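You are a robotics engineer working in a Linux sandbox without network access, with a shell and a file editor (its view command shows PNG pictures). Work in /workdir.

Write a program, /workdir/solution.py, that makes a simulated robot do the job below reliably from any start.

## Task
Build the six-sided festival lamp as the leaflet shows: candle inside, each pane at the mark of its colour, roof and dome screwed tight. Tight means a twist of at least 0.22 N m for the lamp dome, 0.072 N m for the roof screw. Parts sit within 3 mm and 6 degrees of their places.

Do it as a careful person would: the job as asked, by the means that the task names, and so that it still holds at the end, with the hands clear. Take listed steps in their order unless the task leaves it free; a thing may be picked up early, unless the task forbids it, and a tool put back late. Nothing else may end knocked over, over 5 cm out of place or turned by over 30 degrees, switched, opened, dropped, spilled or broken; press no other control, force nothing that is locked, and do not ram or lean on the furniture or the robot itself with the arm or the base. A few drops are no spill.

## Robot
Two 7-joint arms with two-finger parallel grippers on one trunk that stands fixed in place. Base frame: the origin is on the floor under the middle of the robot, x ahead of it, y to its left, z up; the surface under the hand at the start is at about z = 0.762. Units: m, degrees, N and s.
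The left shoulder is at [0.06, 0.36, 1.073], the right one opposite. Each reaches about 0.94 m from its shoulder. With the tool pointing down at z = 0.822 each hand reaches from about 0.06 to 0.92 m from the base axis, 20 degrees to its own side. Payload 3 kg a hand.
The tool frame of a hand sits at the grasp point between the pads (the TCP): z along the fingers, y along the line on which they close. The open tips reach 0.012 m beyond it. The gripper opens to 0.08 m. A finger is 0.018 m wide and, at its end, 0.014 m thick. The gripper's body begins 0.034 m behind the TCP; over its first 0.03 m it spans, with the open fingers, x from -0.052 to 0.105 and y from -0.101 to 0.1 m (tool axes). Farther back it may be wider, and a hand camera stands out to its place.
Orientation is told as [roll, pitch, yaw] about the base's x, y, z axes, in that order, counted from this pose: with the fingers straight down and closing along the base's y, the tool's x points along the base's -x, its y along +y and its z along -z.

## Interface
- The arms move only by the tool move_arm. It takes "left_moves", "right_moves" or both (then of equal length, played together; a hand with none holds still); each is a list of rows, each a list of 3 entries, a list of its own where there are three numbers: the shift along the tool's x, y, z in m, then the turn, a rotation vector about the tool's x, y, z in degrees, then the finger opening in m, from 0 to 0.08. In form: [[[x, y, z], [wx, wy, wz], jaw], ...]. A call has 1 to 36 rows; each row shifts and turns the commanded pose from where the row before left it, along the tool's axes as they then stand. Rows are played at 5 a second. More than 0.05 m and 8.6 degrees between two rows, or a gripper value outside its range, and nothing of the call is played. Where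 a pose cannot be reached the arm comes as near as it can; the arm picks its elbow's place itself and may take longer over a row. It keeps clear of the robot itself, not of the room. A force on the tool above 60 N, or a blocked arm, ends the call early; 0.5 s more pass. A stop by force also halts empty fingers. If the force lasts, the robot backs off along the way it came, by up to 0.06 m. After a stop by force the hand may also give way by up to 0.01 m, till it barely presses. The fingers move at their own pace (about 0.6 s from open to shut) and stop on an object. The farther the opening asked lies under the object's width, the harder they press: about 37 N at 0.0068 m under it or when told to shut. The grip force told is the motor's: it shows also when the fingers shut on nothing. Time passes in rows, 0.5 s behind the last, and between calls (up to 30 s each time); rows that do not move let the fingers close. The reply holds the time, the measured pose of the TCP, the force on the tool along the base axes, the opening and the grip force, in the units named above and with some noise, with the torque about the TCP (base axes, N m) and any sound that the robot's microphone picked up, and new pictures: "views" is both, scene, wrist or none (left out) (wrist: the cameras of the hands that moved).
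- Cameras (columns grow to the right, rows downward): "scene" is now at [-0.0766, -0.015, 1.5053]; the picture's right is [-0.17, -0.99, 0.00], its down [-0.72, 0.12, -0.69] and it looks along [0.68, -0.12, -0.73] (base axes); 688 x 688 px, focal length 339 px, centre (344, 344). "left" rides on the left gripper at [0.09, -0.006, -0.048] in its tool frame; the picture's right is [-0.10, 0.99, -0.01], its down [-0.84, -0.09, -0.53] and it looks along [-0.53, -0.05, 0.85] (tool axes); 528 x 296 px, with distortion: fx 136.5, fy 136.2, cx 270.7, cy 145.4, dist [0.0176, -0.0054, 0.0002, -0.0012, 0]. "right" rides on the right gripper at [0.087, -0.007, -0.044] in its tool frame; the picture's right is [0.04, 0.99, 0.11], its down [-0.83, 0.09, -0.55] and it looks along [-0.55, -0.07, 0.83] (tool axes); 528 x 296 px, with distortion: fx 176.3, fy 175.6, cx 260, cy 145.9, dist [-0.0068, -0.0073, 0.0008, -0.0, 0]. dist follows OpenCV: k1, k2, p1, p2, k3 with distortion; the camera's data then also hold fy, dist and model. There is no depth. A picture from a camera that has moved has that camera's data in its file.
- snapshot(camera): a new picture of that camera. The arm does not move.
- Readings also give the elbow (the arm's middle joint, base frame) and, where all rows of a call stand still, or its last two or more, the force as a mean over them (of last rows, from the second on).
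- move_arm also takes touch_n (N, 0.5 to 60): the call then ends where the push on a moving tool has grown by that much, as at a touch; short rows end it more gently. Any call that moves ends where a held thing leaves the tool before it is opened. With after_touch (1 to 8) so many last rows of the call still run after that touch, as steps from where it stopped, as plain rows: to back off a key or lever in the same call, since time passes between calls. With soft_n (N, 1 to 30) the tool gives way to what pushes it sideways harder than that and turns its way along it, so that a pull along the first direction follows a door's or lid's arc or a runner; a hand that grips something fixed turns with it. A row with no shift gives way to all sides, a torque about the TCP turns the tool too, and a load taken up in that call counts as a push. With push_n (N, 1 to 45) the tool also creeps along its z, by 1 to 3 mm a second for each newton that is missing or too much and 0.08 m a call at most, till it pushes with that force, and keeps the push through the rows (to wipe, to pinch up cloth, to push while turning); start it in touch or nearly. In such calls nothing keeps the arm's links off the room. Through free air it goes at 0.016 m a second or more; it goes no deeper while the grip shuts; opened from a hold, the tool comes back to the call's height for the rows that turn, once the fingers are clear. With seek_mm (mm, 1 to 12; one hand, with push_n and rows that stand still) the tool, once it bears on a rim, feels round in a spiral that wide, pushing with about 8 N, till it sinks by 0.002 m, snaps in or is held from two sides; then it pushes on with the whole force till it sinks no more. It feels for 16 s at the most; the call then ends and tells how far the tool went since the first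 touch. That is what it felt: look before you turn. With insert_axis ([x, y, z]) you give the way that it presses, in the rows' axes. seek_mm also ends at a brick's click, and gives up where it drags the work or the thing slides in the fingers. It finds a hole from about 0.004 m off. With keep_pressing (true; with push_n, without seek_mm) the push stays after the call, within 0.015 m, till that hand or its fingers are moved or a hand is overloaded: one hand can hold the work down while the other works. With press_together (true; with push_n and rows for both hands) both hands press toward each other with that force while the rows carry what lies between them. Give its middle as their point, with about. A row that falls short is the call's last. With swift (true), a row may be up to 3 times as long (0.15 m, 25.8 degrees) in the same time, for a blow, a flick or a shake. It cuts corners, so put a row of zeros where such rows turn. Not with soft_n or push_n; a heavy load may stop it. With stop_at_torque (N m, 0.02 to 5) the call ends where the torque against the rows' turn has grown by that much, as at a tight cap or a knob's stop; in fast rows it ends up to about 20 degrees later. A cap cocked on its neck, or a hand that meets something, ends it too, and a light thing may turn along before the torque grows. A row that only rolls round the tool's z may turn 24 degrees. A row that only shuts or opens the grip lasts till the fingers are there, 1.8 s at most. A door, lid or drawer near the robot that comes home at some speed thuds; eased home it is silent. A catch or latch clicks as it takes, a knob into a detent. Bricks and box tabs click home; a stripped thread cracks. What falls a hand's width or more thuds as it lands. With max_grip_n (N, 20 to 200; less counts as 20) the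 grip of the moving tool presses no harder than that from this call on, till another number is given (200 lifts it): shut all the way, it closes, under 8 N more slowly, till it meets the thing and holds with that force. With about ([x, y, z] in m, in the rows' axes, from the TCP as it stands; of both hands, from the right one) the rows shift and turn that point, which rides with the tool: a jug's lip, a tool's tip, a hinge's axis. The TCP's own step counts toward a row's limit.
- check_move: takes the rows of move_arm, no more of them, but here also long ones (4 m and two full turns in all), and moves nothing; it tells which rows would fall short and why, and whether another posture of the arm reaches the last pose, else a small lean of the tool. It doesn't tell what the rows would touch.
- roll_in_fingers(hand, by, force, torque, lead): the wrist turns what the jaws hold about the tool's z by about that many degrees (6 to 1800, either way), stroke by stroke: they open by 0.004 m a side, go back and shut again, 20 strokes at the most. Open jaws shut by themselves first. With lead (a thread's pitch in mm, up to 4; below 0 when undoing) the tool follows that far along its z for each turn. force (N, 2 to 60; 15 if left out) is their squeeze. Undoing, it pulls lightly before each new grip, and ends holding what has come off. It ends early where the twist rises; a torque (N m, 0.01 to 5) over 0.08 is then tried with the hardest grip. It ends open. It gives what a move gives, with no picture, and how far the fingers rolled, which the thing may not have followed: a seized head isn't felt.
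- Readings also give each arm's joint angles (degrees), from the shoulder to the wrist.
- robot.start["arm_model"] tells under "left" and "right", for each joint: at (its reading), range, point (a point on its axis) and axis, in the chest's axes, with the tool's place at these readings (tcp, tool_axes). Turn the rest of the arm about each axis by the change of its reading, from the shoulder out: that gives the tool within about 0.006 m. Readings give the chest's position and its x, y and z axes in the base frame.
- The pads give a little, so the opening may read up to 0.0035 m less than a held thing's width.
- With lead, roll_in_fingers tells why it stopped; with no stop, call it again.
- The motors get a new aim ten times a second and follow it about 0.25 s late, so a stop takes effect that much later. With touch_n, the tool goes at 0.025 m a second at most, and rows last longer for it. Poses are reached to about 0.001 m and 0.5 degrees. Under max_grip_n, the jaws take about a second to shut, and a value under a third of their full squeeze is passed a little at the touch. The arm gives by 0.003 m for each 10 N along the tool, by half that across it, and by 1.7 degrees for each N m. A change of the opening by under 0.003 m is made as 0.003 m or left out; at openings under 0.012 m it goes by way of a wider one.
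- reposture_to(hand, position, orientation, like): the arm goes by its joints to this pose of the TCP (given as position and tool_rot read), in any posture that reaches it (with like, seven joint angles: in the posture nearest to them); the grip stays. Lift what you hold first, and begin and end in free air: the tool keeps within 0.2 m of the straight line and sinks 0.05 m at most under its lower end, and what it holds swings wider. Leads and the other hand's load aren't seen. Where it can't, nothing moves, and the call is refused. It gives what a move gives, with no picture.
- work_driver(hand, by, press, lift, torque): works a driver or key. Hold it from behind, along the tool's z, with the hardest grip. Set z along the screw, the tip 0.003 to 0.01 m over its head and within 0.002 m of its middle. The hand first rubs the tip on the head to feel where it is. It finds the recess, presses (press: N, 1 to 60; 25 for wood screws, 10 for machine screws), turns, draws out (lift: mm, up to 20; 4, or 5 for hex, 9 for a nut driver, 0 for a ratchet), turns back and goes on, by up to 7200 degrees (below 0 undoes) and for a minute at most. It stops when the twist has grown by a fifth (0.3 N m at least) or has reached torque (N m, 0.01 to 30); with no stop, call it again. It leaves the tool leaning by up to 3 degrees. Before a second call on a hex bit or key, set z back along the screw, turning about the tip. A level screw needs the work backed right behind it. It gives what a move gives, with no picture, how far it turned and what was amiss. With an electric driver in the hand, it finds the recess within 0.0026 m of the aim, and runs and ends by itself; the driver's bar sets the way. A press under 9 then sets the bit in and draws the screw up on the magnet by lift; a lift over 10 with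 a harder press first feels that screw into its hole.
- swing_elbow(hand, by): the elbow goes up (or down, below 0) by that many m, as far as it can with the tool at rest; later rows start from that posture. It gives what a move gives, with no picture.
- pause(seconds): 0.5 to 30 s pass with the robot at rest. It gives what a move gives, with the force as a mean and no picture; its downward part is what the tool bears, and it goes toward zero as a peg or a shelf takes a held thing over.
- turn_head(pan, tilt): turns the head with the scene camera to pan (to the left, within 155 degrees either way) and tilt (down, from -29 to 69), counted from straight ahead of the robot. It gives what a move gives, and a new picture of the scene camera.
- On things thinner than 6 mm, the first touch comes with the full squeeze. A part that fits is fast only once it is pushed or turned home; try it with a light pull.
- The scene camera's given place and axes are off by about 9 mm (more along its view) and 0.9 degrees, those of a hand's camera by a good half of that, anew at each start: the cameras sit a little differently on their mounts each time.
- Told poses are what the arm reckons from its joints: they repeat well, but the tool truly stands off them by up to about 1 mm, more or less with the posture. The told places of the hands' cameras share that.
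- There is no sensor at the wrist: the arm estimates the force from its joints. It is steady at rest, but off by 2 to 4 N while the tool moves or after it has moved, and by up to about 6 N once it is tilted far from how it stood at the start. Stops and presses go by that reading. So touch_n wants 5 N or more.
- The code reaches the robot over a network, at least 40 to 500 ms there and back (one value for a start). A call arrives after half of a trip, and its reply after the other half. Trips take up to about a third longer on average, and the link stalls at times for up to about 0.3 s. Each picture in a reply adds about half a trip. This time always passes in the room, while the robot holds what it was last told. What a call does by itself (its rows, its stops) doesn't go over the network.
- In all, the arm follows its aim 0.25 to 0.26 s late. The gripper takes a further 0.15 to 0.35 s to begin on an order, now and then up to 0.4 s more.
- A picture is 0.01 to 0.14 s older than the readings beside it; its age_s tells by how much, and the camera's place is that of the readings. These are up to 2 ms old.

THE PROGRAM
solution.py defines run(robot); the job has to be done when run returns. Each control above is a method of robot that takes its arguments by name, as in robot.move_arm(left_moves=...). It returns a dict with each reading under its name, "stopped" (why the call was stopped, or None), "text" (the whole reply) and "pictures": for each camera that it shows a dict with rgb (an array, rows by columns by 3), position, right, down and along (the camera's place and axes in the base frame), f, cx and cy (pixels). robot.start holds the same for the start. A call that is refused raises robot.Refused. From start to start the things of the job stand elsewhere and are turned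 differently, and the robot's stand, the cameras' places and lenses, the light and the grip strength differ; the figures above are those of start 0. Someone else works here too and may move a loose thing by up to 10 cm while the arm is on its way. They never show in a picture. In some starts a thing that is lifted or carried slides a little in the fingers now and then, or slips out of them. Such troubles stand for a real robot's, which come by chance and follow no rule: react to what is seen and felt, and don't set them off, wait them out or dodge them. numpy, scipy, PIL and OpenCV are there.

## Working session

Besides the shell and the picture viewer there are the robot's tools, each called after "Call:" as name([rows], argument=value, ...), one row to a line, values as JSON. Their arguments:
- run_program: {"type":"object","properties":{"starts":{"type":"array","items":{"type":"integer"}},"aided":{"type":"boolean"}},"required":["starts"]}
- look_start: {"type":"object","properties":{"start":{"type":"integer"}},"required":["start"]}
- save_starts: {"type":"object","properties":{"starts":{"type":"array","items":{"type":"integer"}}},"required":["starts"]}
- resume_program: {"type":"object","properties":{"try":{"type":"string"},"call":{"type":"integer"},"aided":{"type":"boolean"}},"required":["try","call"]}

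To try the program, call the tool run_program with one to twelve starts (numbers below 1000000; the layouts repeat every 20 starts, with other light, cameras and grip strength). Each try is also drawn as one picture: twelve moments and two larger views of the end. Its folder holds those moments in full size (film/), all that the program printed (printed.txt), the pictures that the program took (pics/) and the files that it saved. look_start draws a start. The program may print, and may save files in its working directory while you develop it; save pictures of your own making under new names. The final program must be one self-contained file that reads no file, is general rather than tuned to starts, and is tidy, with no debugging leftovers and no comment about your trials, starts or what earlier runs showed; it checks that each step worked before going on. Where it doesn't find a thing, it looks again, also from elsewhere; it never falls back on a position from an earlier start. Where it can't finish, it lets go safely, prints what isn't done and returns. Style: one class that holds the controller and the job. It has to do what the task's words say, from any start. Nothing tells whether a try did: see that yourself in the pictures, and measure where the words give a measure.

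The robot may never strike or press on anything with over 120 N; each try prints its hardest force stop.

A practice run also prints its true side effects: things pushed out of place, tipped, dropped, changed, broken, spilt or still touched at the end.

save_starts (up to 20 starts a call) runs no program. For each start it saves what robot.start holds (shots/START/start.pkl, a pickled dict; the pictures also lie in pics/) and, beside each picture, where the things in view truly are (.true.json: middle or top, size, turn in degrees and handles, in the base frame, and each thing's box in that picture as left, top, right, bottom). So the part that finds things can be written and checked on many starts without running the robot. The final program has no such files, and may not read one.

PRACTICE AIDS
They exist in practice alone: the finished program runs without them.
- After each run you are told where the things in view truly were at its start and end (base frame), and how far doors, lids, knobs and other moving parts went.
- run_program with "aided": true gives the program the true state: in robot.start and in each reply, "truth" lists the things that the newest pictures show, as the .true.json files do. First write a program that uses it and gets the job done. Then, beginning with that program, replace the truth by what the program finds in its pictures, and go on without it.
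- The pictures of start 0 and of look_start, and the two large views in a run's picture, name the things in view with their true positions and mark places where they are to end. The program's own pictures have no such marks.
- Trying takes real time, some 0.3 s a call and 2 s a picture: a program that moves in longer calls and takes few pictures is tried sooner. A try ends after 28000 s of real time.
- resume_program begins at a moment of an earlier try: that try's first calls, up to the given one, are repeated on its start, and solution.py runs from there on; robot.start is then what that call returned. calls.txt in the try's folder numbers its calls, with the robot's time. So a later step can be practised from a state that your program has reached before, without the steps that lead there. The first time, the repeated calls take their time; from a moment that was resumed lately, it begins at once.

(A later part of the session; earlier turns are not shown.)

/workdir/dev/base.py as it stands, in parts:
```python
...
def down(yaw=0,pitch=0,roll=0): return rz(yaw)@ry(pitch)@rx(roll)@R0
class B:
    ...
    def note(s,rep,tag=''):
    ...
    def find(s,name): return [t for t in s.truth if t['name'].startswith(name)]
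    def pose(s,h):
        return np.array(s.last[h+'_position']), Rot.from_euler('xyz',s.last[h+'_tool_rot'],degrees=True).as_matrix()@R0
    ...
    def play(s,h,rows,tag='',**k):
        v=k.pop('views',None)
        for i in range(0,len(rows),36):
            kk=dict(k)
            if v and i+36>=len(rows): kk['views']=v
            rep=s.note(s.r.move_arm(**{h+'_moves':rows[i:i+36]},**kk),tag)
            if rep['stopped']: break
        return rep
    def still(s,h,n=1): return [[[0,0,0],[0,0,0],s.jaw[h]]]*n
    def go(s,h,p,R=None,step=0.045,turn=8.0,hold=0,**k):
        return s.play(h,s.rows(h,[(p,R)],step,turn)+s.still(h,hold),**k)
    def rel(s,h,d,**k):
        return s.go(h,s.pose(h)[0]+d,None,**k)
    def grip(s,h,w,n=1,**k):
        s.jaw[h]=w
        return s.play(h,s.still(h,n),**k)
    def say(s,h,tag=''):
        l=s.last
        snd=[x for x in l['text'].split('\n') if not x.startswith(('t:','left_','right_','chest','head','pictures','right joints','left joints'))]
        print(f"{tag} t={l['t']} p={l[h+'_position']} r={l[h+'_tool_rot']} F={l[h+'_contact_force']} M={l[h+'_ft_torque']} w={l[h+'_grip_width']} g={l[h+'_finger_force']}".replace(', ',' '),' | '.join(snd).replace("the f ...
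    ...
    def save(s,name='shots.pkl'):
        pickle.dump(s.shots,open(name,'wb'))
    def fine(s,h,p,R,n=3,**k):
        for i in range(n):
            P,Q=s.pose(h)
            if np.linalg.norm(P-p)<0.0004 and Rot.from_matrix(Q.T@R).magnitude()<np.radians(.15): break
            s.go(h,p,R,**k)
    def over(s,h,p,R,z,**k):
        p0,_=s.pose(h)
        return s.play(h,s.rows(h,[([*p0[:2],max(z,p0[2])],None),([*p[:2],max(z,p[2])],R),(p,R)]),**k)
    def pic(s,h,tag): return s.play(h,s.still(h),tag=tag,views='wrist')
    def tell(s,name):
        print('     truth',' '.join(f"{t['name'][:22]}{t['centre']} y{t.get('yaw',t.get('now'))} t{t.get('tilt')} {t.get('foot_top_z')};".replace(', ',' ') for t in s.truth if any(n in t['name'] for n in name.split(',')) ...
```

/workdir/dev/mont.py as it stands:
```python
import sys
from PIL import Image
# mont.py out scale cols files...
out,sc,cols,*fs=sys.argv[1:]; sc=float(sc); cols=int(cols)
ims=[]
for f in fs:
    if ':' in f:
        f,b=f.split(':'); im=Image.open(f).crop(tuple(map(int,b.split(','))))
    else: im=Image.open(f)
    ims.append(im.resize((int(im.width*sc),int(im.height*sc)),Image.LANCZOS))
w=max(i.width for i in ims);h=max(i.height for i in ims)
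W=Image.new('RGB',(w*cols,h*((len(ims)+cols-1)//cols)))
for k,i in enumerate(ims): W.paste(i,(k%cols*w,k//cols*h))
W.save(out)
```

```bash
cd /workdir
cat > dev/e11.py <<'EOF'
def run(robot):
    b=B(robot); T=list(b.truth); h='right'
    F=np.array([.4945,-.0707,.790]); fy=-2.05; z0=F[2]; Z=lambda p,z:np.r_[p[:2],z0+z]
    L=.198
    def rep(tag):
        P,Q=b.pose(h); tip=(P+Q[:,2]*L)*1000; l=b.last
        sh=[t for t in b.truth if 'shaft' in t['name']]; s=[t for t in b.truth if 'roof screw' in t['name']]
        print(tag,l['t'],tip.round(1),l[h+'_tool_rot'][2],'Fz',l[h+'_contact_force'][2],[(t['pivot'],t['now']) for t in sh],[(t['centre'],t['yaw'],t['tilt']) for t in s],(l['stopped'] or '')[:90])
    try:
        b.grip(h,.018)
        sc=[.344,-.2255]; R=down(88)
        b.over(h,Z(sc,.06),R,z0+.2); b.fine(h,Z(sc,.042),R)
        b.go(h,Z(sc,.026),R,step=.001,touch_n=5)
        b.rel(h,[0,0,.0007]); b.grip(h,0.0,max_grip_n=25)
        b.go(h,Z(sc,.06),step=.003)
        H=[.4925,-.1372]; R=down(fy)
        b.over(h,Z(H,.17),R,z0+.2); b.fine(h,Z(H,.152),R)
        b.go(h,Z(H,.135),R,step=.001,touch_n=5); b.say(h,'in')
        if b.pose(h)[0][2]>z0+.1455:
            b.play(h,b.still(h,5),push_n=6,seek_mm=3,views='wrist'); b.say(h,'seek'); b.tell('roof screw,frame')
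        b.note(robot.roll_in_fingers(hand=h,by=360,force=15,lead=0.8)); b.say(h,'roll'); b.jaw[h]=.018
        b.rel(h,[0,0,.04],step=.005,views='wrist',tag='set'); b.tell('roof screw')
        S=[t['centre'] for t in b.find('roof screw')]
        R=down(88); b.jaw[h]=.07; D=np.array([.5472,-.4087])
        b.over(h,Z(D,.26),R,z0+.27); b.fine(h,Z(D,.25),R); b.go(h,Z(D,.204),R,step=.01); b.grip(h,0.0,max_grip_n=200); home=b.pose(h); b.pic(h,'drv')
        b.go(h,Z(D,.30),R,step=.01,views='wrist',tag='drv')
        for sc in S:
            b.over(h,Z(sc,.16+L),R,z0+.38); b.fine(h,Z(sc,.139+L),R); b.pic(h,'over_screw'); rep('over')
            b.note(robot.work_driver(hand=h,by=7200,press=12,lift=4)); b.say(h,'wd'); b.pic(h,'wd'); rep('wd'); b.tell('frame')
            b.rel(h,[0,0,.02],step=.002,views='wrist'); rep('up')
        b.over(h,Z(home[0],.28),home[1],z0+.38); b.fine(h,Z(home[0],.275),home[1]); b.pic(h,'drv_back'); b.go(h,home[0]-[0,0,.003],home[1],step=.005,touch_n=6); b.say(h,'back'); b.grip(h,.07); b.go(h,Z(D,.27),views='wrist'); b.tell('electric,block')
        c=np.array([.532,-.291]); R=down(0); b.jaw[h]=.045
        b.over(h,Z(c,.27),down(88),z0+.27,views='wrist',tag='dome')
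    finally: b.save()
EOF
cat dev/base.py dev/e11.py > solution.py; tail -1 runs/020_start14/calls.txt; python3 dev/mont.py tmp/m.png 2.5 1 runs/003_start4/pics/019_left.png runs/003_start4/pics/018_left.png
```

```text
178 356.2 s move_arm
```

Call:
resume_program(try="020_start14", call=178, aided=true)

```text
start 14: the program ran to its end; ended at 504 s after 49 calls; force stops 0; side effects: none; picture: runs/021_start14/film.png
truly, at the start (base frame, m): red mosaic pane middle [0.57, 0.097, 0.842], turned 170.0 degrees; blue mosaic pane middle [0.574, 0.216, 0.842], turned 17.0 degrees; yellow mosaic pane middle [0.494, 0.098, 0.842], turned -1.0 degrees; red mosaic pane middle [0.39, 0.103, 0.842], turned 15.0 degrees; blue mosaic pane middle [0.484, 0.219, 0.842], turned 167.0 degrees; yellow mosaic pane middle [0.404, 0.225, 0.842], turned 168.0 degrees; battery candle middle [0.402, -0.202, 0.838], turned 104.0 degrees; lamp roof middle [0.375, -0.369, 0.808], turned 145.0 degrees; roof screw middle [0.345, -0.196, 0.805], turned 113.0 degrees; roof screw middle [0.344, -0.226, 0.805], turned 66.0 degrees; lamp dome middle [0.532, -0.292, 0.825], turned 41.0 degrees; electric cross screwdriver middle [0.547, -0.409, 0.949], turned -92.0 degrees; way bar (green end pushed in: it drives in; red: o middle [0.542, -0.408, 0.898], slid to 0.005 (shut -0.005, open 0.005); electric cross screwdriver shaft middle [0.548, -0.408, 0.845], turned to -0.0 degrees (shut 0.0, open 360.0); tool block middle [0.548, -0.408, 0.825], turned -92.0 degrees; lamp frame middle [0.494, -0.071, 0.851], turned -92.0 degrees
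truly, at the end (base frame, m): blue mosaic pane middle [0.525, -0.022, 0.858], turned -32.0 degrees; yellow mosaic pane middle [0.467, -0.02, 0.858], turned 28.0 degrees; red mosaic pane middle [0.437, -0.068, 0.858], turned -92.0 degrees; blue mosaic pane middle [0.464, -0.119, 0.858], turned 148.0 degrees; yellow mosaic pane middle [0.521, -0.122, 0.858], turned -152.0 degrees; lamp roof middle [0.495, -0.071, 0.924], turned 88.0 degrees; lamp dome middle [0.532, -0.291, 0.825], turned 41.0 degrees; electric cross screwdriver middle [0.546, -0.406, 0.949], turned -92.0 degrees; way bar (green end pushed in: it drives in; red: o middle [0.542, -0.407, 0.898], slid to 0.005 (shut -0.005, open 0.005); tool block middle [0.548, -0.408, 0.825], turned -92.0 degrees; lamp frame middle [0.494, -0.071, 0.851], turned -92.0 degrees; lamp board middle [0.474, -0.07, 0.794], turned -92.0 degrees; festival lamp leaflet middle [0.798, -0.095, 0.92], turned -98.0 degrees
truly, parts that move: way bar (green end pushed in: it drives in; red: o slides from -5 (shut) to 5 (open) mm: 5 at the start, 5 to 5 on the way, 5 at the end; electric cross screwdriver shaft turns from 0 (shut) to 360 (open) degrees: -0 at the start, -3010.1 to -0 on the way, -3010.1 at the end
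in t=381.3 p=[0.4919 -0.1371 0.9335] r=[0.2 0.0 -2.0] F=[1.9 -1.1 1.5] M=[0.2 0.18 -0.13] w=0.0071 g=35.7 stopped in row 9 (right hand): TOUCH
roll t=408.2 p=[0.4925 -0.1373 0.9328] r=[0.2 -0.1 -2.6] F=[0.7 0.3 -0.7] M=[0.16 -0.17 0.14] w=0.0146 g=0.1 fingers rolled: 360.0 | strokes: 3
     truth roof screw[0.496 -0.005 0.915] y24.0 t0 [0.909 0.922]; roof screw[0.492 -0.137 0.917] y-30.0 t0 [0.91 0.923];
over 429.9 [496.3  -4.1 929.1] 87.9 Fz -2.2 [([0.496, -0.003, 0.929], 0.0)] [([0.492, -0.137, 0.917], -30.0, 0)] 
wd t=452.5 p=[0.4958 -0.003 1.1144] r=[-0.3 0.8 89.1] F=[1.3 0.7 -6.2] M=[0.17 0.04 0.15] w=0.0418 g=43.6 heard: click | turned: 0.0 | stopped: the twist has grown
wd 453.3 [496.9  -5.8 916.4] 89.1 Fz -6.0 [([0.497, -0.005, 0.917], -1137.3)] [([0.492, -0.137, 0.917], -30.0, 0)] 
     truth lamp frame[0.494 -0.071 0.851] y-92.0 t0 [0.79 0.912];
up 456.1 [496.8  -5.3 936.6] 88.9 Fz -4.9 [([0.497, -0.005, 0.937], -1137.3)] [([0.492, -0.137, 0.917], -30.0, 0)] 
over 461.1 [ 492.2 -136.9  928.9] 87.8 Fz -4.4 [([0.492, -0.136, 0.929], -1137.3)] [] 
wd t=485.3 p=[0.4921 -0.1368 1.1144] r=[0.1 0.2 88.8] F=[-0.7 -0.3 -7.1] M=[0.1 0.03 0.17] w=0.0418 g=43.4 heard: click | turned: 0.0 | stopped: the twist has grown
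wd 486.1 [ 491.7 -137.4  916.4] 88.8 Fz -7.4 [([0.492, -0.137, 0.917], -2983.9)] [] 
     truth lamp frame[0.494 -0.071 0.851] y-92.0 t0 [0.79 0.912];
up 488.9 [ 491.6 -137.5  937.4] 88.6 Fz -4.7 [([0.491, -0.137, 0.938], -2983.9)] [] 
back t=499.0 p=[0.5478 -0.4088 0.9934] r=[-0.3 0.0 88.1] F=[0.1 1.0 -4.0] M=[0.37 -0.15 -0.13] w=0.0418 g=43.8 stopped in row 15 (right hand): TOUCH
     truth electric cross screwdr[0.546 -0.406 0.949] y-92.0 t1 [0.881 1.017]; tool block[0.548 -0.408 0.825] y-92.0 t0 [0.79 0.86];
```

View /workdir/tmp/m.png

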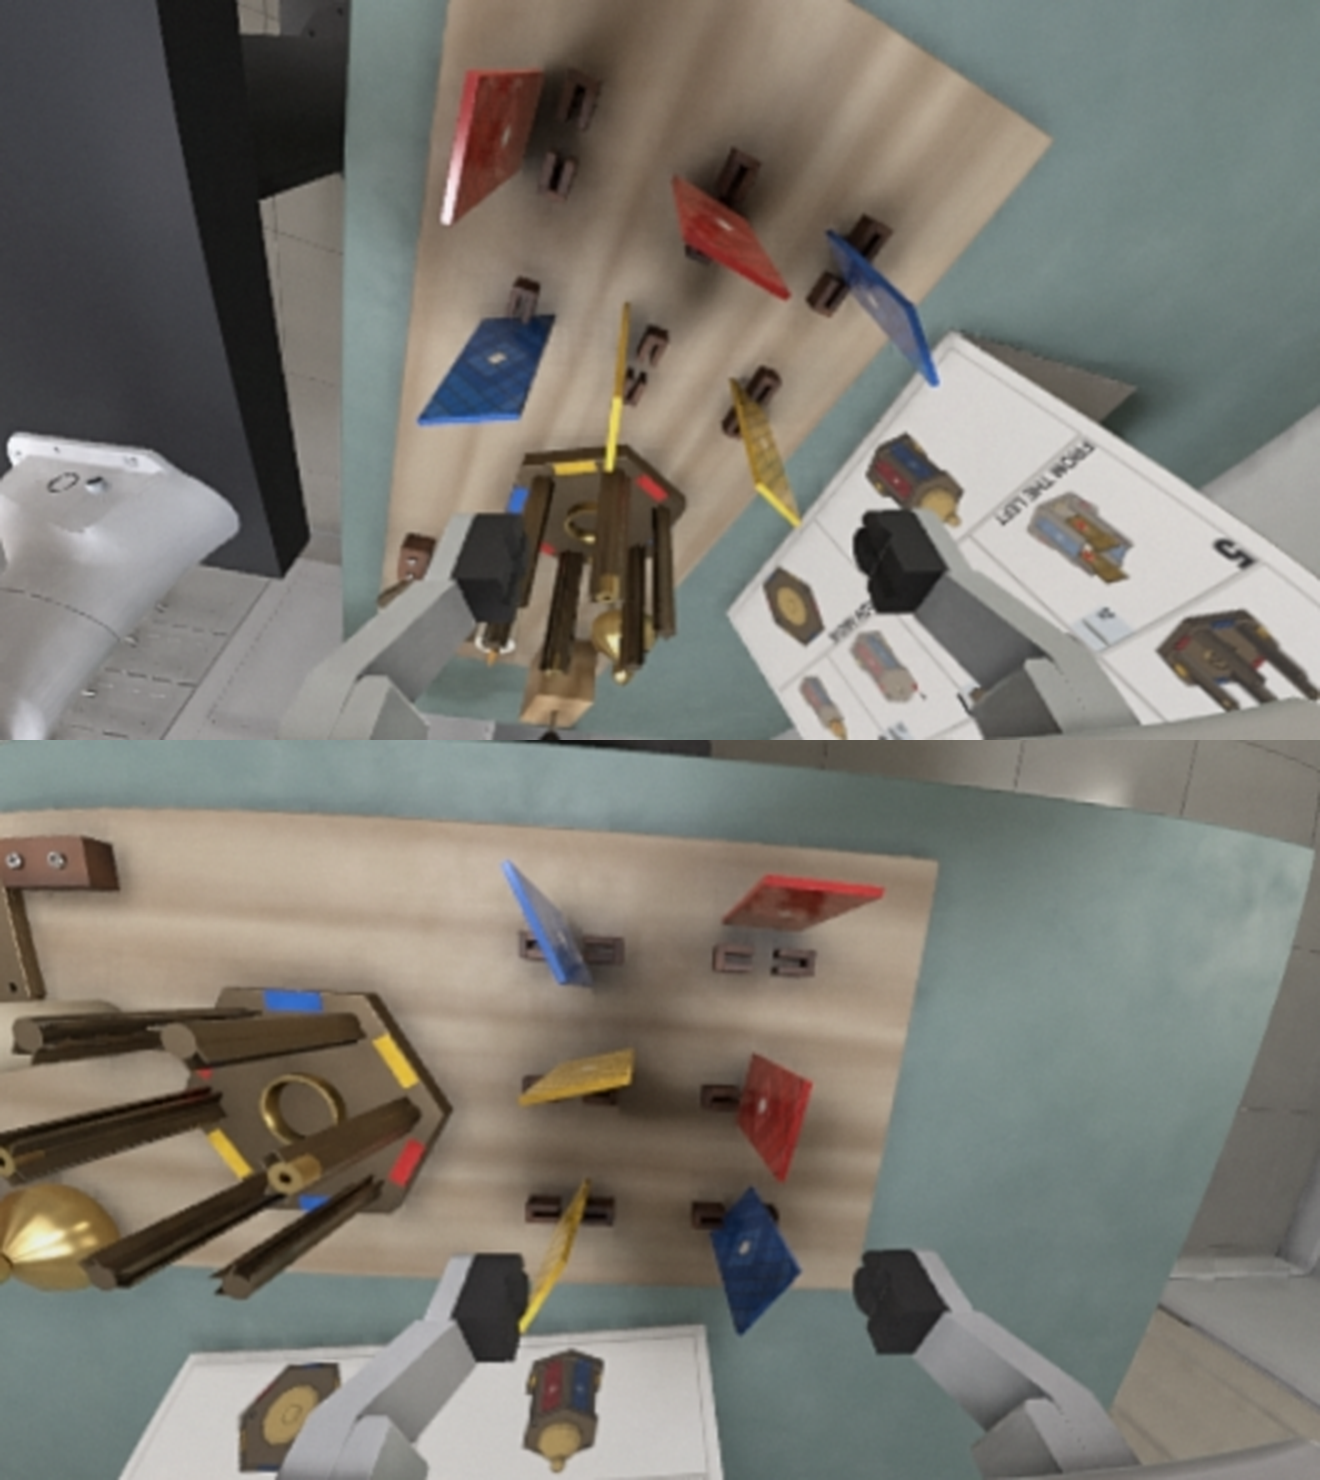

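```bash
cd /workdir
cat > dev/e12.py <<'EOF'
def run(robot):
    b=B(robot); T=list(b.truth); h='right'
    F=np.array([.4945,-.0707,.790]); fy=-2.05; z0=F[2]; Z=lambda p,z:np.r_[p[:2],z0+z]
    try:
        c=np.array([.532,-.2913]); R=down(-90); b.jaw[h]=.045
        b.go(h,Z(c,.27),down(0)); b.go(h,Z(c,.27),R)
        b.go(h,Z(c,.10),R,step=.02,touch_n=8); b.fine(h,Z(c,.09),R); b.pic(h,'dome'); b.go(h,Z(c,.052),R,step=.005,touch_n=6); b.say(h,'at')
        b.grip(h,0.0,max_grip_n=200,views='wrist',tag='dome_held'); b.say(h,'held')
        b.go(h,Z(c,.23),R,step=.02,views='wrist',tag='dome_held'); b.say(h,'up'); b.tell('dome')
        b.go(h,Z(F,.23),R); b.fine(h,Z(F,.215),R); b.pic(h,'dome_over'); b.tell('dome,lamp roof')
        b.go(h,Z(F,.17),R,step=.002,touch_n=6,views='wrist'); b.say(h,'on'); b.tell('dome,frame')
        for i in range(5):
            b.note(robot.roll_in_fingers(hand=h,by=1080,force=20,lead=1.25,torque=.3)); b.say(h,'roll'); st=b.last['stopped']; b.jaw[h]=b.last[h+'_grip_width']; b.pic(h,'rolled'); b.tell('dome,frame')
            if st: break
    finally: b.save()
EOF
cat dev/base.py dev/e12.py > solution.py; tail -1 runs/021_start14/calls.txt
```

```text
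227 503.8 s move_arm
```

Call:
resume_program(try="021_start14", call=227, aided=true)

```text
start 14: the program ran to its end; ended at 647 s after 20 calls; force stops 0; side effects: the hand isn't clear of mosaic dome; picture: runs/022_start14/film.png
truly, at the start (base frame, m): red mosaic pane middle [0.57, 0.097, 0.842], turned 170.0 degrees; blue mosaic pane middle [0.574, 0.216, 0.842], turned 17.0 degrees; yellow mosaic pane middle [0.494, 0.098, 0.842], turned -1.0 degrees; red mosaic pane middle [0.39, 0.103, 0.842], turned 15.0 degrees; blue mosaic pane middle [0.484, 0.219, 0.842], turned 167.0 degrees; yellow mosaic pane middle [0.404, 0.225, 0.842], turned 168.0 degrees; battery candle middle [0.402, -0.202, 0.838], turned 104.0 degrees; lamp roof middle [0.375, -0.369, 0.808], turned 145.0 degrees; roof screw middle [0.345, -0.196, 0.805], turned 113.0 degrees; roof screw middle [0.344, -0.226, 0.805], turned 66.0 degrees; lamp dome middle [0.532, -0.292, 0.825], turned 41.0 degrees; electric cross screwdriver middle [0.547, -0.409, 0.949], turned -92.0 degrees; way bar (green end pushed in: it drives in; red: o middle [0.542, -0.408, 0.898], slid to 0.005 (shut -0.005, open 0.005); electric cross screwdriver shaft middle [0.548, -0.408, 0.845], turned to -0.0 degrees (shut 0.0, open 360.0); tool block middle [0.548, -0.408, 0.825], turned -92.0 degrees; lamp frame middle [0.494, -0.071, 0.851], turned -92.0 degrees
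truly, at the end (base frame, m): blue mosaic pane middle [0.528, -0.024, 0.858], turned -36.0 degrees; yellow mosaic pane middle [0.471, -0.018, 0.858], turned 24.0 degrees; red mosaic pane middle [0.437, -0.065, 0.858], turned -96.0 degrees; blue mosaic pane middle [0.461, -0.117, 0.858], turned 144.0 degrees; lamp roof middle [0.495, -0.071, 0.924], turned 84.0 degrees; roof screw middle [0.487, -0.137, 0.913], turned -4.0 degrees; lamp dome middle [0.495, -0.071, 0.951], turned 41.0 degrees; lamp frame middle [0.494, -0.071, 0.851], turned -96.0 degrees; lamp board middle [0.474, -0.07, 0.794], turned -92.0 degrees; festival lamp leaflet middle [0.798, -0.095, 0.92], turned -98.0 degrees; electric cross screwdriver middle [0.546, -0.409, 0.949], turned -92.0 degrees; tool block middle [0.549, -0.408, 0.825], turned -92.0 degrees
truly, parts that move: way bar (green end pushed in: it drives in; red: o slides from -5 (shut) to 5 (open) mm: 5 at the start, 5 to 5 on the way, 5 at the end; electric cross screwdriver shaft turns from 0 (shut) to 360 (open) degrees: -0 at the start, -2974.5 to -0 on the way, -2974.5 at the end
at t=523.8 p=[0.5322 -0.2918 0.8423] r=[0.0 0.2 -90.0] F=[1.5 -1.1 0.7] M=[0.22 0.12 0.05] w=0.0449 g=0.1 
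held t=525.0 p=[0.5316 -0.2917 0.844] r=[-0.1 0.2 -90.0] F=[-3.3 -0.7 6.3] M=[0.1 -0.06 0.04] w=0.0258 g=44.0 
up t=527.4 p=[0.5313 -0.2906 1.0192] r=[0.0 -0.3 -89.9] F=[-0.6 -1.3 -1.2] M=[0.26 -0.11 -0.02] w=0.0258 g=44.5 
     truth lamp dome[0.531 -0.291 1.0] y41.0 t0 [0.964 1.035];
     truth lamp roof[0.495 -0.071 0.924] y88.0 t0 [0.906 0.943]; lamp dome[0.494 -0.07 0.986] y41.0 t0 [0.95 1.021];
on t=537.4 p=[0.495 -0.0716 0.9744] r=[0.0 0.5 -90.2] F=[1.9 -2.2 -1.6] M=[0.05 -0.02 0.23] w=0.0258 g=43.8 stopped in row 18 (right hand): TOUCH
     truth lamp dome[0.495 -0.071 0.955] y42.0 t0 [0.92 0.99]; lamp frame[0.494 -0.071 0.851] y-92.0 t0 [0.79 0.912];
roll t=601.4 p=[0.4948 -0.0708 0.9726] r=[0.0 0.3 -100.8] F=[-0.3 0.7 -0.9] M=[0.1 -0.19 0.09] w=0.0408 g=0.2 fingers rolled: 910.0 | strokes: 6
     truth lamp dome[0.495 -0.071 0.952] y-147.0 t0 [0.917 0.987]; lamp frame[0.494 -0.071 0.851] y-92.0 t0 [0.79 0.912];
roll t=646.3 p=[0.4947 -0.0711 0.9722] r=[0.0 -0.1 69.4] F=[1.1 0.9 -1.2] M=[0.04 -0.03 0.05] w=0.0405 g=0.1 fingers rolled: 184.0 | strokes: 5 | stopped: the twist at the wrist rose to the torque asked for
     truth lamp dome[0.495 -0.071 0.951] y41.0 t0 [0.916 0.986]; lamp frame[0.494 -0.071 0.851] y-96.0 t0 [0.79 0.912];
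```

```bash
cd /workdir
cat > dev/e13.py <<'EOF'
def run(robot):
    b=B(robot); T=list(b.truth); h='right'
    def rep(tag):
        l=b.last; print(tag,l[h+'_tool_rot'][2],'Fz',l[h+'_contact_force'][2],'Mz',l[h+'_ft_torque'][2],[(t['name'][5:9],t['yaw']) for t in b.truth if t['name'] in('lamp dome','lamp frame')],(l['stopped'] or '')[:60],[x for x in l['text'].split('\n') if 'heard' in x])
    try:
        b.play(h,b.still(h,4),views='wrist'); rep('open')
        b.grip(h,0.0,max_grip_n=200); b.play(h,b.still(h,4),views='wrist'); rep('shut')
        b.play(h,b.still(h,8),push_n=25,views='wrist'); rep('push')
        for i in range(14):
            b.play(h,[[[0,0,0],[0,0,1.0],0.0]]+b.still(h,5),push_n=25,views='wrist'); rep(f'turn {i}')
        b.play(h,b.still(h,4),views='wrist'); rep('rest')
        b.grip(h,.045); b.play(h,b.still(h,4),views='wrist'); rep('open')
    finally: b.save()
EOF
cat dev/base.py dev/e13.py > solution.py; tail -1 runs/022_start14/calls.txt
```

```text
247 647.1 s move_arm
```

Call:
resume_program(try="022_start14", call=247, aided=true)

```text
start 14: the program ran to its end; ended at 665 s after 21 calls; force stops 0; side effects: the hand isn't clear of mosaic dome; picture: runs/023_start14/film.png
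truly, at the start (base frame, m): red mosaic pane middle [0.57, 0.097, 0.842], turned 170.0 degrees; blue mosaic pane middle [0.574, 0.216, 0.842], turned 17.0 degrees; yellow mosaic pane middle [0.494, 0.098, 0.842], turned -1.0 degrees; red mosaic pane middle [0.39, 0.103, 0.842], turned 15.0 degrees; blue mosaic pane middle [0.484, 0.219, 0.842], turned 167.0 degrees; yellow mosaic pane middle [0.404, 0.225, 0.842], turned 168.0 degrees; battery candle middle [0.402, -0.202, 0.838], turned 104.0 degrees; lamp roof middle [0.375, -0.369, 0.808], turned 145.0 degrees; roof screw middle [0.345, -0.196, 0.805], turned 113.0 degrees; roof screw middle [0.344, -0.226, 0.805], turned 66.0 degrees; lamp dome middle [0.532, -0.292, 0.825], turned 41.0 degrees; electric cross screwdriver middle [0.547, -0.409, 0.949], turned -92.0 degrees; way bar (green end pushed in: it drives in; red: o middle [0.542, -0.408, 0.898], slid to 0.005 (shut -0.005, open 0.005); electric cross screwdriver shaft middle [0.548, -0.408, 0.845], turned to -0.0 degrees (shut 0.0, open 360.0); tool block middle [0.548, -0.408, 0.825], turned -92.0 degrees; lamp frame middle [0.494, -0.071, 0.851], turned -92.0 degrees
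truly, at the end (base frame, m): blue mosaic pane middle [0.528, -0.022, 0.858], turned -35.0 degrees; yellow mosaic pane middle [0.47, -0.017, 0.858], turned 25.0 degrees; red mosaic pane middle [0.438, -0.064, 0.858], turned -95.0 degrees; blue mosaic pane middle [0.463, -0.116, 0.858], turned 145.0 degrees; lamp roof middle [0.496, -0.07, 0.924], turned 85.0 degrees; roof screw middle [0.501, -0.004, 0.913], turned 35.0 degrees; roof screw middle [0.489, -0.135, 0.913], turned -3.0 degrees; lamp dome middle [0.496, -0.07, 0.951], turned 39.0 degrees; lamp frame middle [0.495, -0.07, 0.851], turned -95.0 degrees; lamp board middle [0.475, -0.07, 0.794], turned -92.0 degrees; festival lamp leaflet middle [0.798, -0.095, 0.92], turned -98.0 degrees; electric cross screwdriver middle [0.547, -0.409, 0.949], turned -92.0 degrees; way bar (green end pushed in: it drives in; red: o middle [0.543, -0.408, 0.898], slid to 0.005 (shut -0.005, open 0.005); tool block middle [0.549, -0.408, 0.825], turned -92.0 degrees
truly, parts that move: way bar (green end pushed in: it drives in; red: o slides from -5 (shut) to 5 (open) mm: 5 at the start, 5 to 5 on the way, 5 at the end; electric cross screwdriver shaft turns from 0 (shut) to 360 (open) degrees: -0 at the start, -0 to -0 on the way, -0 at the end
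open -73.3 Fz 0.6 Mz 0.05 [('dome', 42.0), ('fram', -95.0)]  []
shut -73.3 Fz 1.0 Mz -0.01 [('dome', 42.0), ('fram', -95.0)]  []
push -73.3 Fz 24.5 Mz 0.0 [('dome', 42.0), ('fram', -95.0)]  []
turn 0 -73.8 Fz 24.2 Mz 0.2 [('dome', 41.0), ('fram', -95.0)]  []
turn 1 -74.9 Fz 26.6 Mz 0.2 [('dome', 40.0), ('fram', -95.0)]  []
turn 2 -75.6 Fz 26.1 Mz 0.42 [('dome', 39.0), ('fram', -95.0)]  []
turn 3 -75.7 Fz 26.1 Mz 0.71 [('dome', 39.0), ('fram', -95.0)]  []
turn 4 -76.8 Fz 24.1 Mz 0.8 [('dome', 39.0), ('fram', -95.0)]  []
turn 5 -77.9 Fz 24.2 Mz 0.77 [('dome', 39.0), ('fram', -95.0)]  []
turn 6 -79.1 Fz 25.2 Mz 0.76 [('dome', 39.0), ('fram', -95.0)]  []
turn 7 -80.1 Fz 25.3 Mz 0.79 [('dome', 39.0), ('fram', -95.0)]  []
turn 8 -81.1 Fz 24.6 Mz 0.83 [('dome', 39.0), ('fram', -95.0)]  []
turn 9 -81.9 Fz 23.4 Mz 0.84 [('dome', 39.0), ('fram', -95.0)]  []
turn 10 -83.1 Fz 25.1 Mz 0.74 [('dome', 39.0), ('fram', -95.0)]  []
turn 11 -84.0 Fz 24.8 Mz 0.76 [('dome', 39.0), ('fram', -95.0)]  []
turn 12 -85.1 Fz 27.9 Mz 0.77 [('dome', 39.0), ('fram', -95.0)]  []
turn 13 -86.2 Fz 26.0 Mz 0.74 [('dome', 39.0), ('fram', -95.0)]  []
rest -86.3 Fz 25.4 Mz 0.7 [('dome', 39.0), ('fram', -95.0)]  []
open -86.3 Fz 0.3 Mz 0.15 [('dome', 39.0), ('fram', -95.0)]  []
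```

```bash
cd /workdir
python3 dev/mont.py tmp/m.png 1.0 4 $(for i in 0 1 2 3 4 5 6 7 8 9 10 11 12 13 15 16 17 18 19; do echo shots/$i/pics/000_scene.png:140,210,550,470; done); cat tmp/tr.py; cat dev/vis0.py; cat dev/m1.py
```

```text
import json,pickle,numpy as np
def truth(i):
    out={}
    for c in ('scene','left','right'):
        for t in json.load(open(f'/workdir/shots/{i}/pics/000_{c}.true.json'))['things']:
            out[(t['name'],tuple(t['centre']))]=t
    return list(out.values())
import numpy as np, cv2, pickle
from scipy.spatial.transform import Rotation as Rot
from scipy.optimize import least_squares
np.set_printoptions(precision=2,suppress=True,linewidth=200)
def rz(a): return Rot.from_euler('z',a,degrees=True).as_matrix()
def load(run,tag=None):
    S=pickle.load(open(f'/workdir/runs/{run}/shots.pkl','rb')); out=[]
    for s in S:
        if s['cam']=='scene' or (tag and s['tag'] not in tag.split(',')): continue
        s['P']=s['P']*1000; s['t0']=s['R'].T@(s['position']*1000-s['P']); s['M0']=s['R'].T@np.array([s['right'],s['down'],s['along']]).T
        s['img']=s['rgb'].astype(np.float32); out.append(s)
    for h in('left','right'):
        L=[s for s in out if s['cam']==h]
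        if not L: continue
        t=np.mean([s['t0'] for s in L],0); M=Rot.from_matrix([s['M0'] for s in L]).mean().as_matrix()
        for s in L:
            s['Pm'],s['Rm']=s['P'],s['R']
            s['R']=Rot.from_matrix(np.array([s['right'],s['down'],s['along']]).T).as_matrix()@M.T; s['P']=s['position']*1000-s['R']@t; s['t0']=t; s['M0']=M
    return out
def cam(s,c): return s['P']+s['R']@(s['t0']+c[:3]), s['R']@Rot.from_rotvec(c[3:6],degrees=True).as_matrix()@s['M0']
def proj(s,c,X):
    C,M=cam(s,c); q=(X-C)@M; x=q[...,0]/q[...,2]; y=q[...,1]/q[...,2]; r2=x*x+y*y; k1,k2,p1,p2,k3=s['dist']
    g=1+k1*r2+k2*r2*r2
    sc=1+(c[6]/100 if len(c)>6 else 0); o=c[7:9] if len(c)>7 else (0,0)
    return np.stack([sc*s['f']*(x*g+2*p1*x*y+p2*(r2+2*x*x))+s['cx']+o[0],sc*s['fy']*(y*g+p1*(r2+2*y*y)+2*p2*x*y)+s['cy']+o[1]],-1)
def samp(img,uv,i=cv2.INTER_LINEAR):
    sh=uv.shape[:-1]; u=uv.reshape(-1,sh[-1],2).astype(np.float32)
    return cv2.remap(img,u[...,0],u[...,1],i).reshape(*sh,-1)
def circle(c,r,n=24):
    a=np.arange(n)*2*np.pi/n; return np.array(c)+r*np.c_[np.cos(a),np.sin(a),0*a], np.c_[-np.sin(a),np.cos(a),0*a]
def line(a,b,n=4,m=0.15):
    a=np.array(a,float);b=np.array(b,float); t=np.linspace(m,1-m,n)[:,None]; return a+t*(b-a),np.tile((b-a)/np.linalg.norm(b-a),(n,1))
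def cat(L): return np.vstack([l[0] for l in L]),np.vstack([l[1] for l in L])
def search(s,c,X,T,k):
    u=proj(s,c,X); t=proj(s,c,X+0.1*T)-u; t/=np.linalg.norm(t,axis=1)[:,None]; n=np.c_[t[:,1],-t[:,0]]
    d=np.arange(-k-1,k+1.01,0.25)
    I=sum(samp(s['img'],u[:,None]+d[None,:,None]*n[:,None]+j*t[:,None],cv2.INTER_CUBIC) for j in(-.7,0,.7))/3
    G=np.linalg.norm(I[:,6:]-I[:,:-6],axis=2); d=d[3:-3]
    pk=(G[:,1:-1]>=G[:,2:])&(G[:,1:-1]>G[:,:-2]); sc=G[:,1:-1]*pk*np.exp(-.5*(d[1:-1]/k)**2*2)
    j=sc.argmax(1)+1; i=np.arange(len(X)); a,b,e=G[i,j-1],G[i,j],G[i,j+1]
    off=d[j]+0.25*0.5*(a-e)/(a-2*b+e-1e-6)
    ok=(sc.max(1)>12)&(u[:,0]>4)&(u[:,0]<523)&(u[:,1]>4)&(u[:,1]<291)
    return u+off[:,None]*n,n,ok
from vis0 import *
S=load('004_start14','frame')
names='zb a0 a1 hw Rp rp rh rr zr zt'.split(); g0=np.array([12,65,75,15,65,6.5,2.5,22,20,122.])
def model(g):
    zb,a0,a1,hw,Rp,rp,rh,rr,zr,zt=g; zt=122; L=[]
    for k in range(6):
        R=rz(60*k); P=np.array([[a0,-hw,zb],[a1,-hw,zb],[a1,hw,zb],[a0,hw,zb]])@R.T
        L+=[line(P[i],P[(i+1)%4],*((2,.35) if i%2==0 else (5,.15))) for i in range(4)]
    for sg in(1,-1): L+=[circle([0,sg*Rp,zt],rp),circle([0,sg*Rp,zt],rh,12)]
    L+=[circle([0,0,zr],rr,36)]
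    return cat(L)
def world(p,g):
    X,T=model(g); R=rz(p[3]); return X@R.T+p[:3],T@R.T
p=np.array([494,-71,790,-2.]); c=np.zeros(6); g=g0.copy()
# seed by hand-picked hole centres
obs={0:[(58,418),(778,418)],1:[(1006-880,343),(1610-880,347)],2:[(290,1226-651),(688,713-651)],3:[(1155-880,1233-651),(1458-880,713-651)],4:[(552,1872-1302),(110,1372-1302)],5:[(1443-880,1893-1302),(1133-880,1372-1302)]}
def r0(v):
    H=np.array([[0,-v[10],122],[0,v[10],122]])@rz(v[3]).T+v[:3]
    return np.concatenate([(proj(S[i],v[4:10],H)-(np.array(o)/2.2+[70,0]-.3)).ravel() for i,o in obs.items()]+[v[4:10]/[20,20,20,2,2,2]])
o=least_squares(r0,np.r_[p,c,65]); print(o.x,o.fun.std()); p=o.x[:4];c=o.x[4:10];g[4]=o.x[10]
for it,k in enumerate((5,4,3,2,2,1.5,1.5,1.5,1.5)):
    X,T=world(p,g); O=[search(s,c,X,T,k) for s in S]
    if it==7: keep=(p,c,g); c=np.r_[c,0,0,0]
    def res(v):
        X,_=world(v[:4],v[4:14]); return np.concatenate([((proj(s,v[14:],X)-u)*n).sum(1)[ok] for s,(u,n,ok) in zip(S,O)])
    o=least_squares(res,np.r_[p,g,c],loss='cauchy',f_scale=k/4); p,g,c=o.x[:4],o.x[4:14],o.x[14:]
    if it>5: print(k,p,dict(zip(names,g.round(2).tolist())),c,np.median(abs(o.fun)))
p,c,g=keep
pickle.dump((p,c,g),open('/workdir/tmp/cal14.pkl','wb'))
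X,T=world(p,g)
for s,(u,n,ok) in zip(S,O):
    o=least_squares(lambda v:((proj(s,c,X+v)-u)*n).sum(1)[ok],np.zeros(3),loss='cauchy',f_scale=.3); print(o.x,np.median(abs(o.fun)).round(3),s['Pm']-s['P'],Rot.from_matrix(s['Rm']@s['R'].T).as_rotvec(degrees=True))
def rect(s,z,cx,cy,R,w=22,res=.1):
    a=np.arange(-w,w,res); Y,Xg=np.meshgrid(-a,-a); Q=(np.stack([Xg+cx,Y+cy,0*Y+z],-1)@R.T)@rz(p[3]).T+p[:3]
    im=np.clip(samp(s['img'],proj(s,c,Q),cv2.INTER_CUBIC),0,255); im=(255*(im/255)**.6).astype(np.uint8)
    for v in range(-20,21,5):
        for u in range(-20,21,5): cv2.circle(im,(int((v+w)/res),int((u+w)/res)),1+(u==0 and v==0),(0,255,255),-1)
    return im
ims=[rect(S[i],122,-g[4]*.866,sg*g[4]/2,rz(y)) for i,y in((0,0),(2,-60),(4,-120),(1,0)) for sg in(1,-1)]
cv2.imwrite('/workdir/tmp/a.png',np.vstack([np.hstack(ims[:4]),np.hstack(ims[4:])])[...,::-1])
```

View /workdir/tmp/m.png

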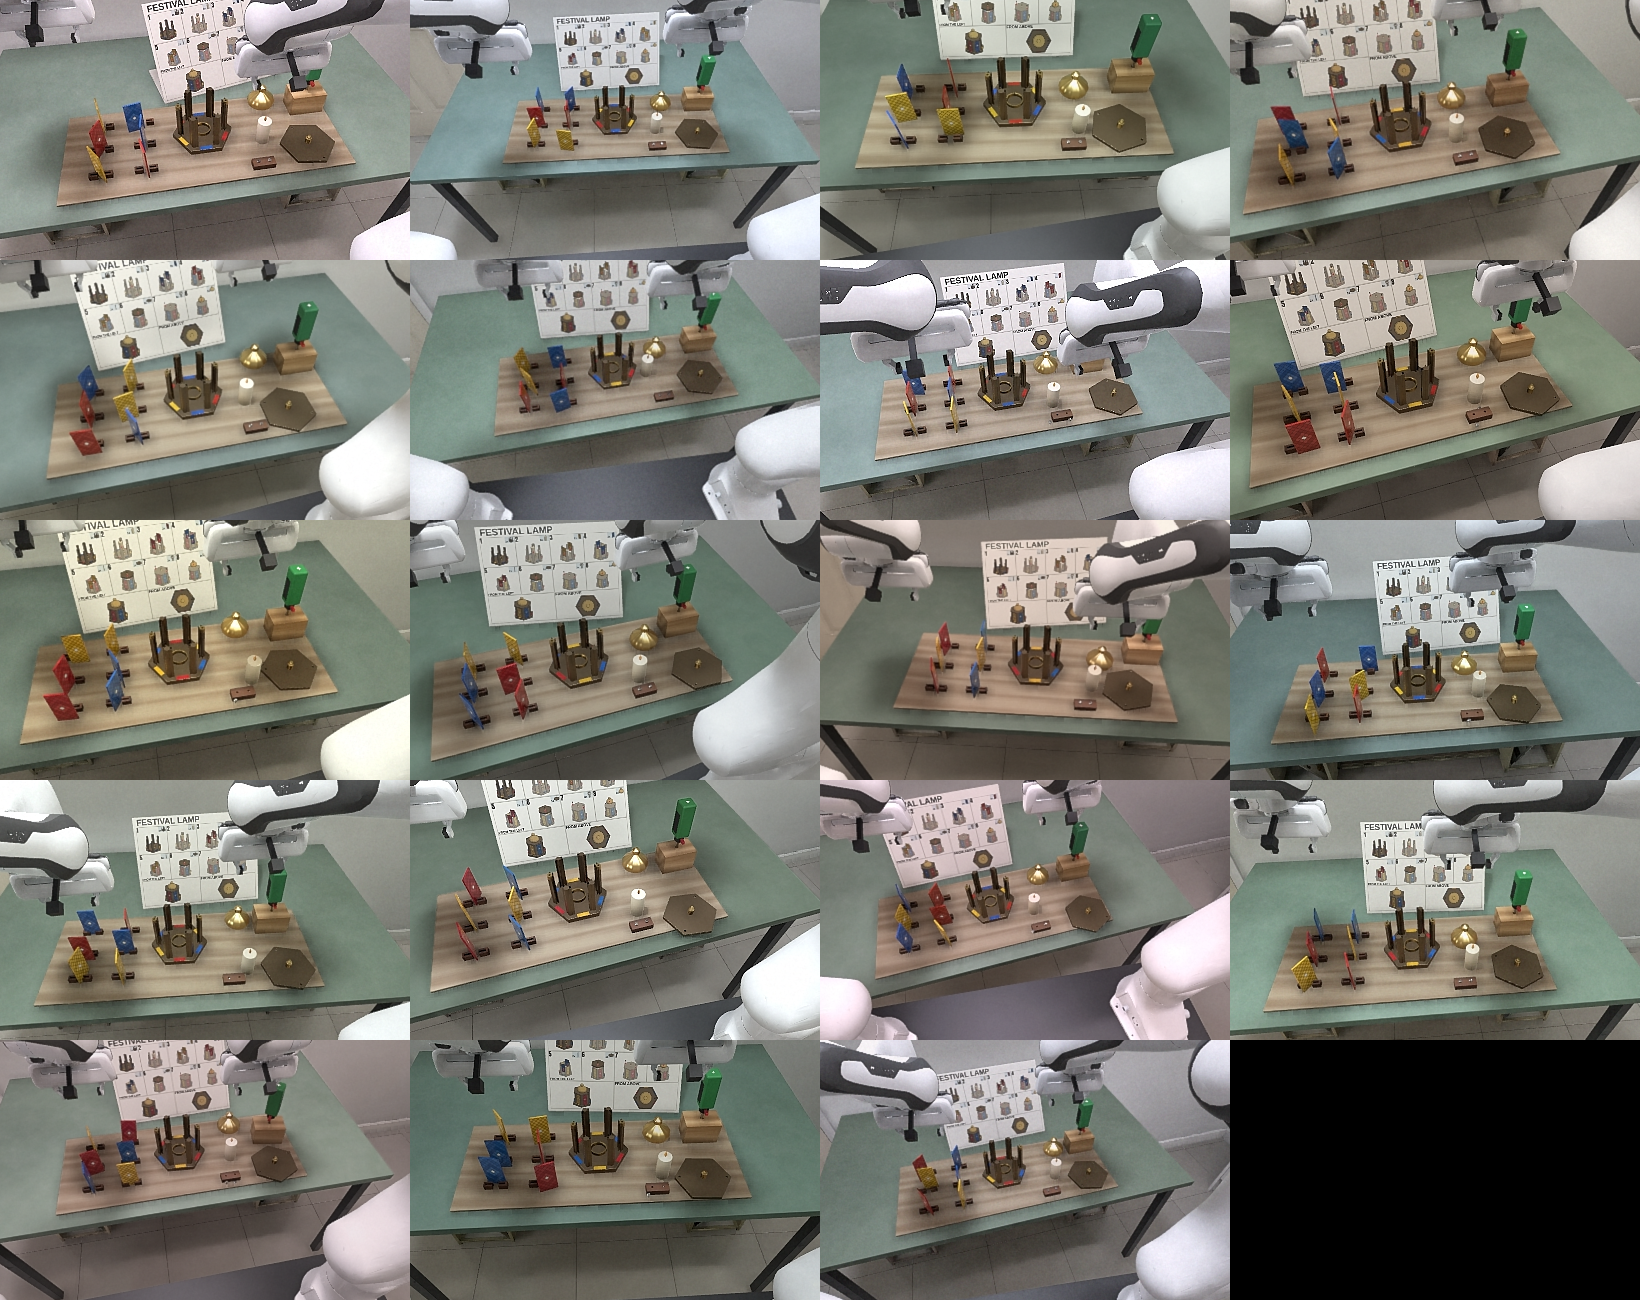

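Call:
save_starts(starts=[100,101,102,103,104,105,106,107,108,109,110,111,112,113,114,115,116,117,118,119])

```text
shots/100: start.pkl, pics/000_scene.true.json, pics/000_right.true.json, pics/000_left.true.json
shots/101: start.pkl, pics/000_scene.true.json, pics/000_right.true.json, pics/000_left.true.json
shots/102: start.pkl, pics/000_scene.true.json, pics/000_right.true.json, pics/000_left.true.json
shots/103: start.pkl, pics/000_scene.true.json, pics/000_right.true.json, pics/000_left.true.json
shots/104: start.pkl, pics/000_scene.true.json, pics/000_right.true.json, pics/000_left.true.json
shots/105: start.pkl, pics/000_scene.true.json, pics/000_right.true.json, pics/000_left.true.json
shots/106: start.pkl, pics/000_scene.true.json, pics/000_right.true.json, pics/000_left.true.json
shots/107: start.pkl, pics/000_scene.true.json, pics/000_right.true.json, pics/000_left.true.json
shots/108: start.pkl, pics/000_scene.true.json, pics/000_right.true.json, pics/000_left.true.json
shots/109: start.pkl, pics/000_scene.true.json, pics/000_right.true.json, pics/000_left.true.json
shots/110: start.pkl, pics/000_scene.true.json, pics/000_right.true.json, pics/000_left.true.json
shots/111: start.pkl, pics/000_scene.true.json, pics/000_right.true.json, pics/000_left.true.json
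shots/112: start.pkl, pics/000_scene.true.json, pics/000_right.true.json, pics/000_left.true.json
shots/113: start.pkl, pics/000_scene.true.json, pics/000_right.true.json, pics/000_left.true.json
shots/114: start.pkl, pics/000_scene.true.json, pics/000_right.true.json, pics/000_left.true.json
shots/115: start.pkl, pics/000_scene.true.json, pics/000_right.true.json, pics/000_left.true.json
shots/116: start.pkl, pics/000_scene.true.json, pics/000_right.true.json, pics/000_left.true.json
shots/117: start.pkl, pics/000_scene.true.json, pics/000_right.true.json, pics/000_left.true.json
shots/118: start.pkl, pics/000_scene.true.json, pics/000_right.true.json, pics/000_left.true.json
shots/119: start.pkl, pics/000_scene.true.json, pics/000_right.true.json, pics/000_left.true.json
```

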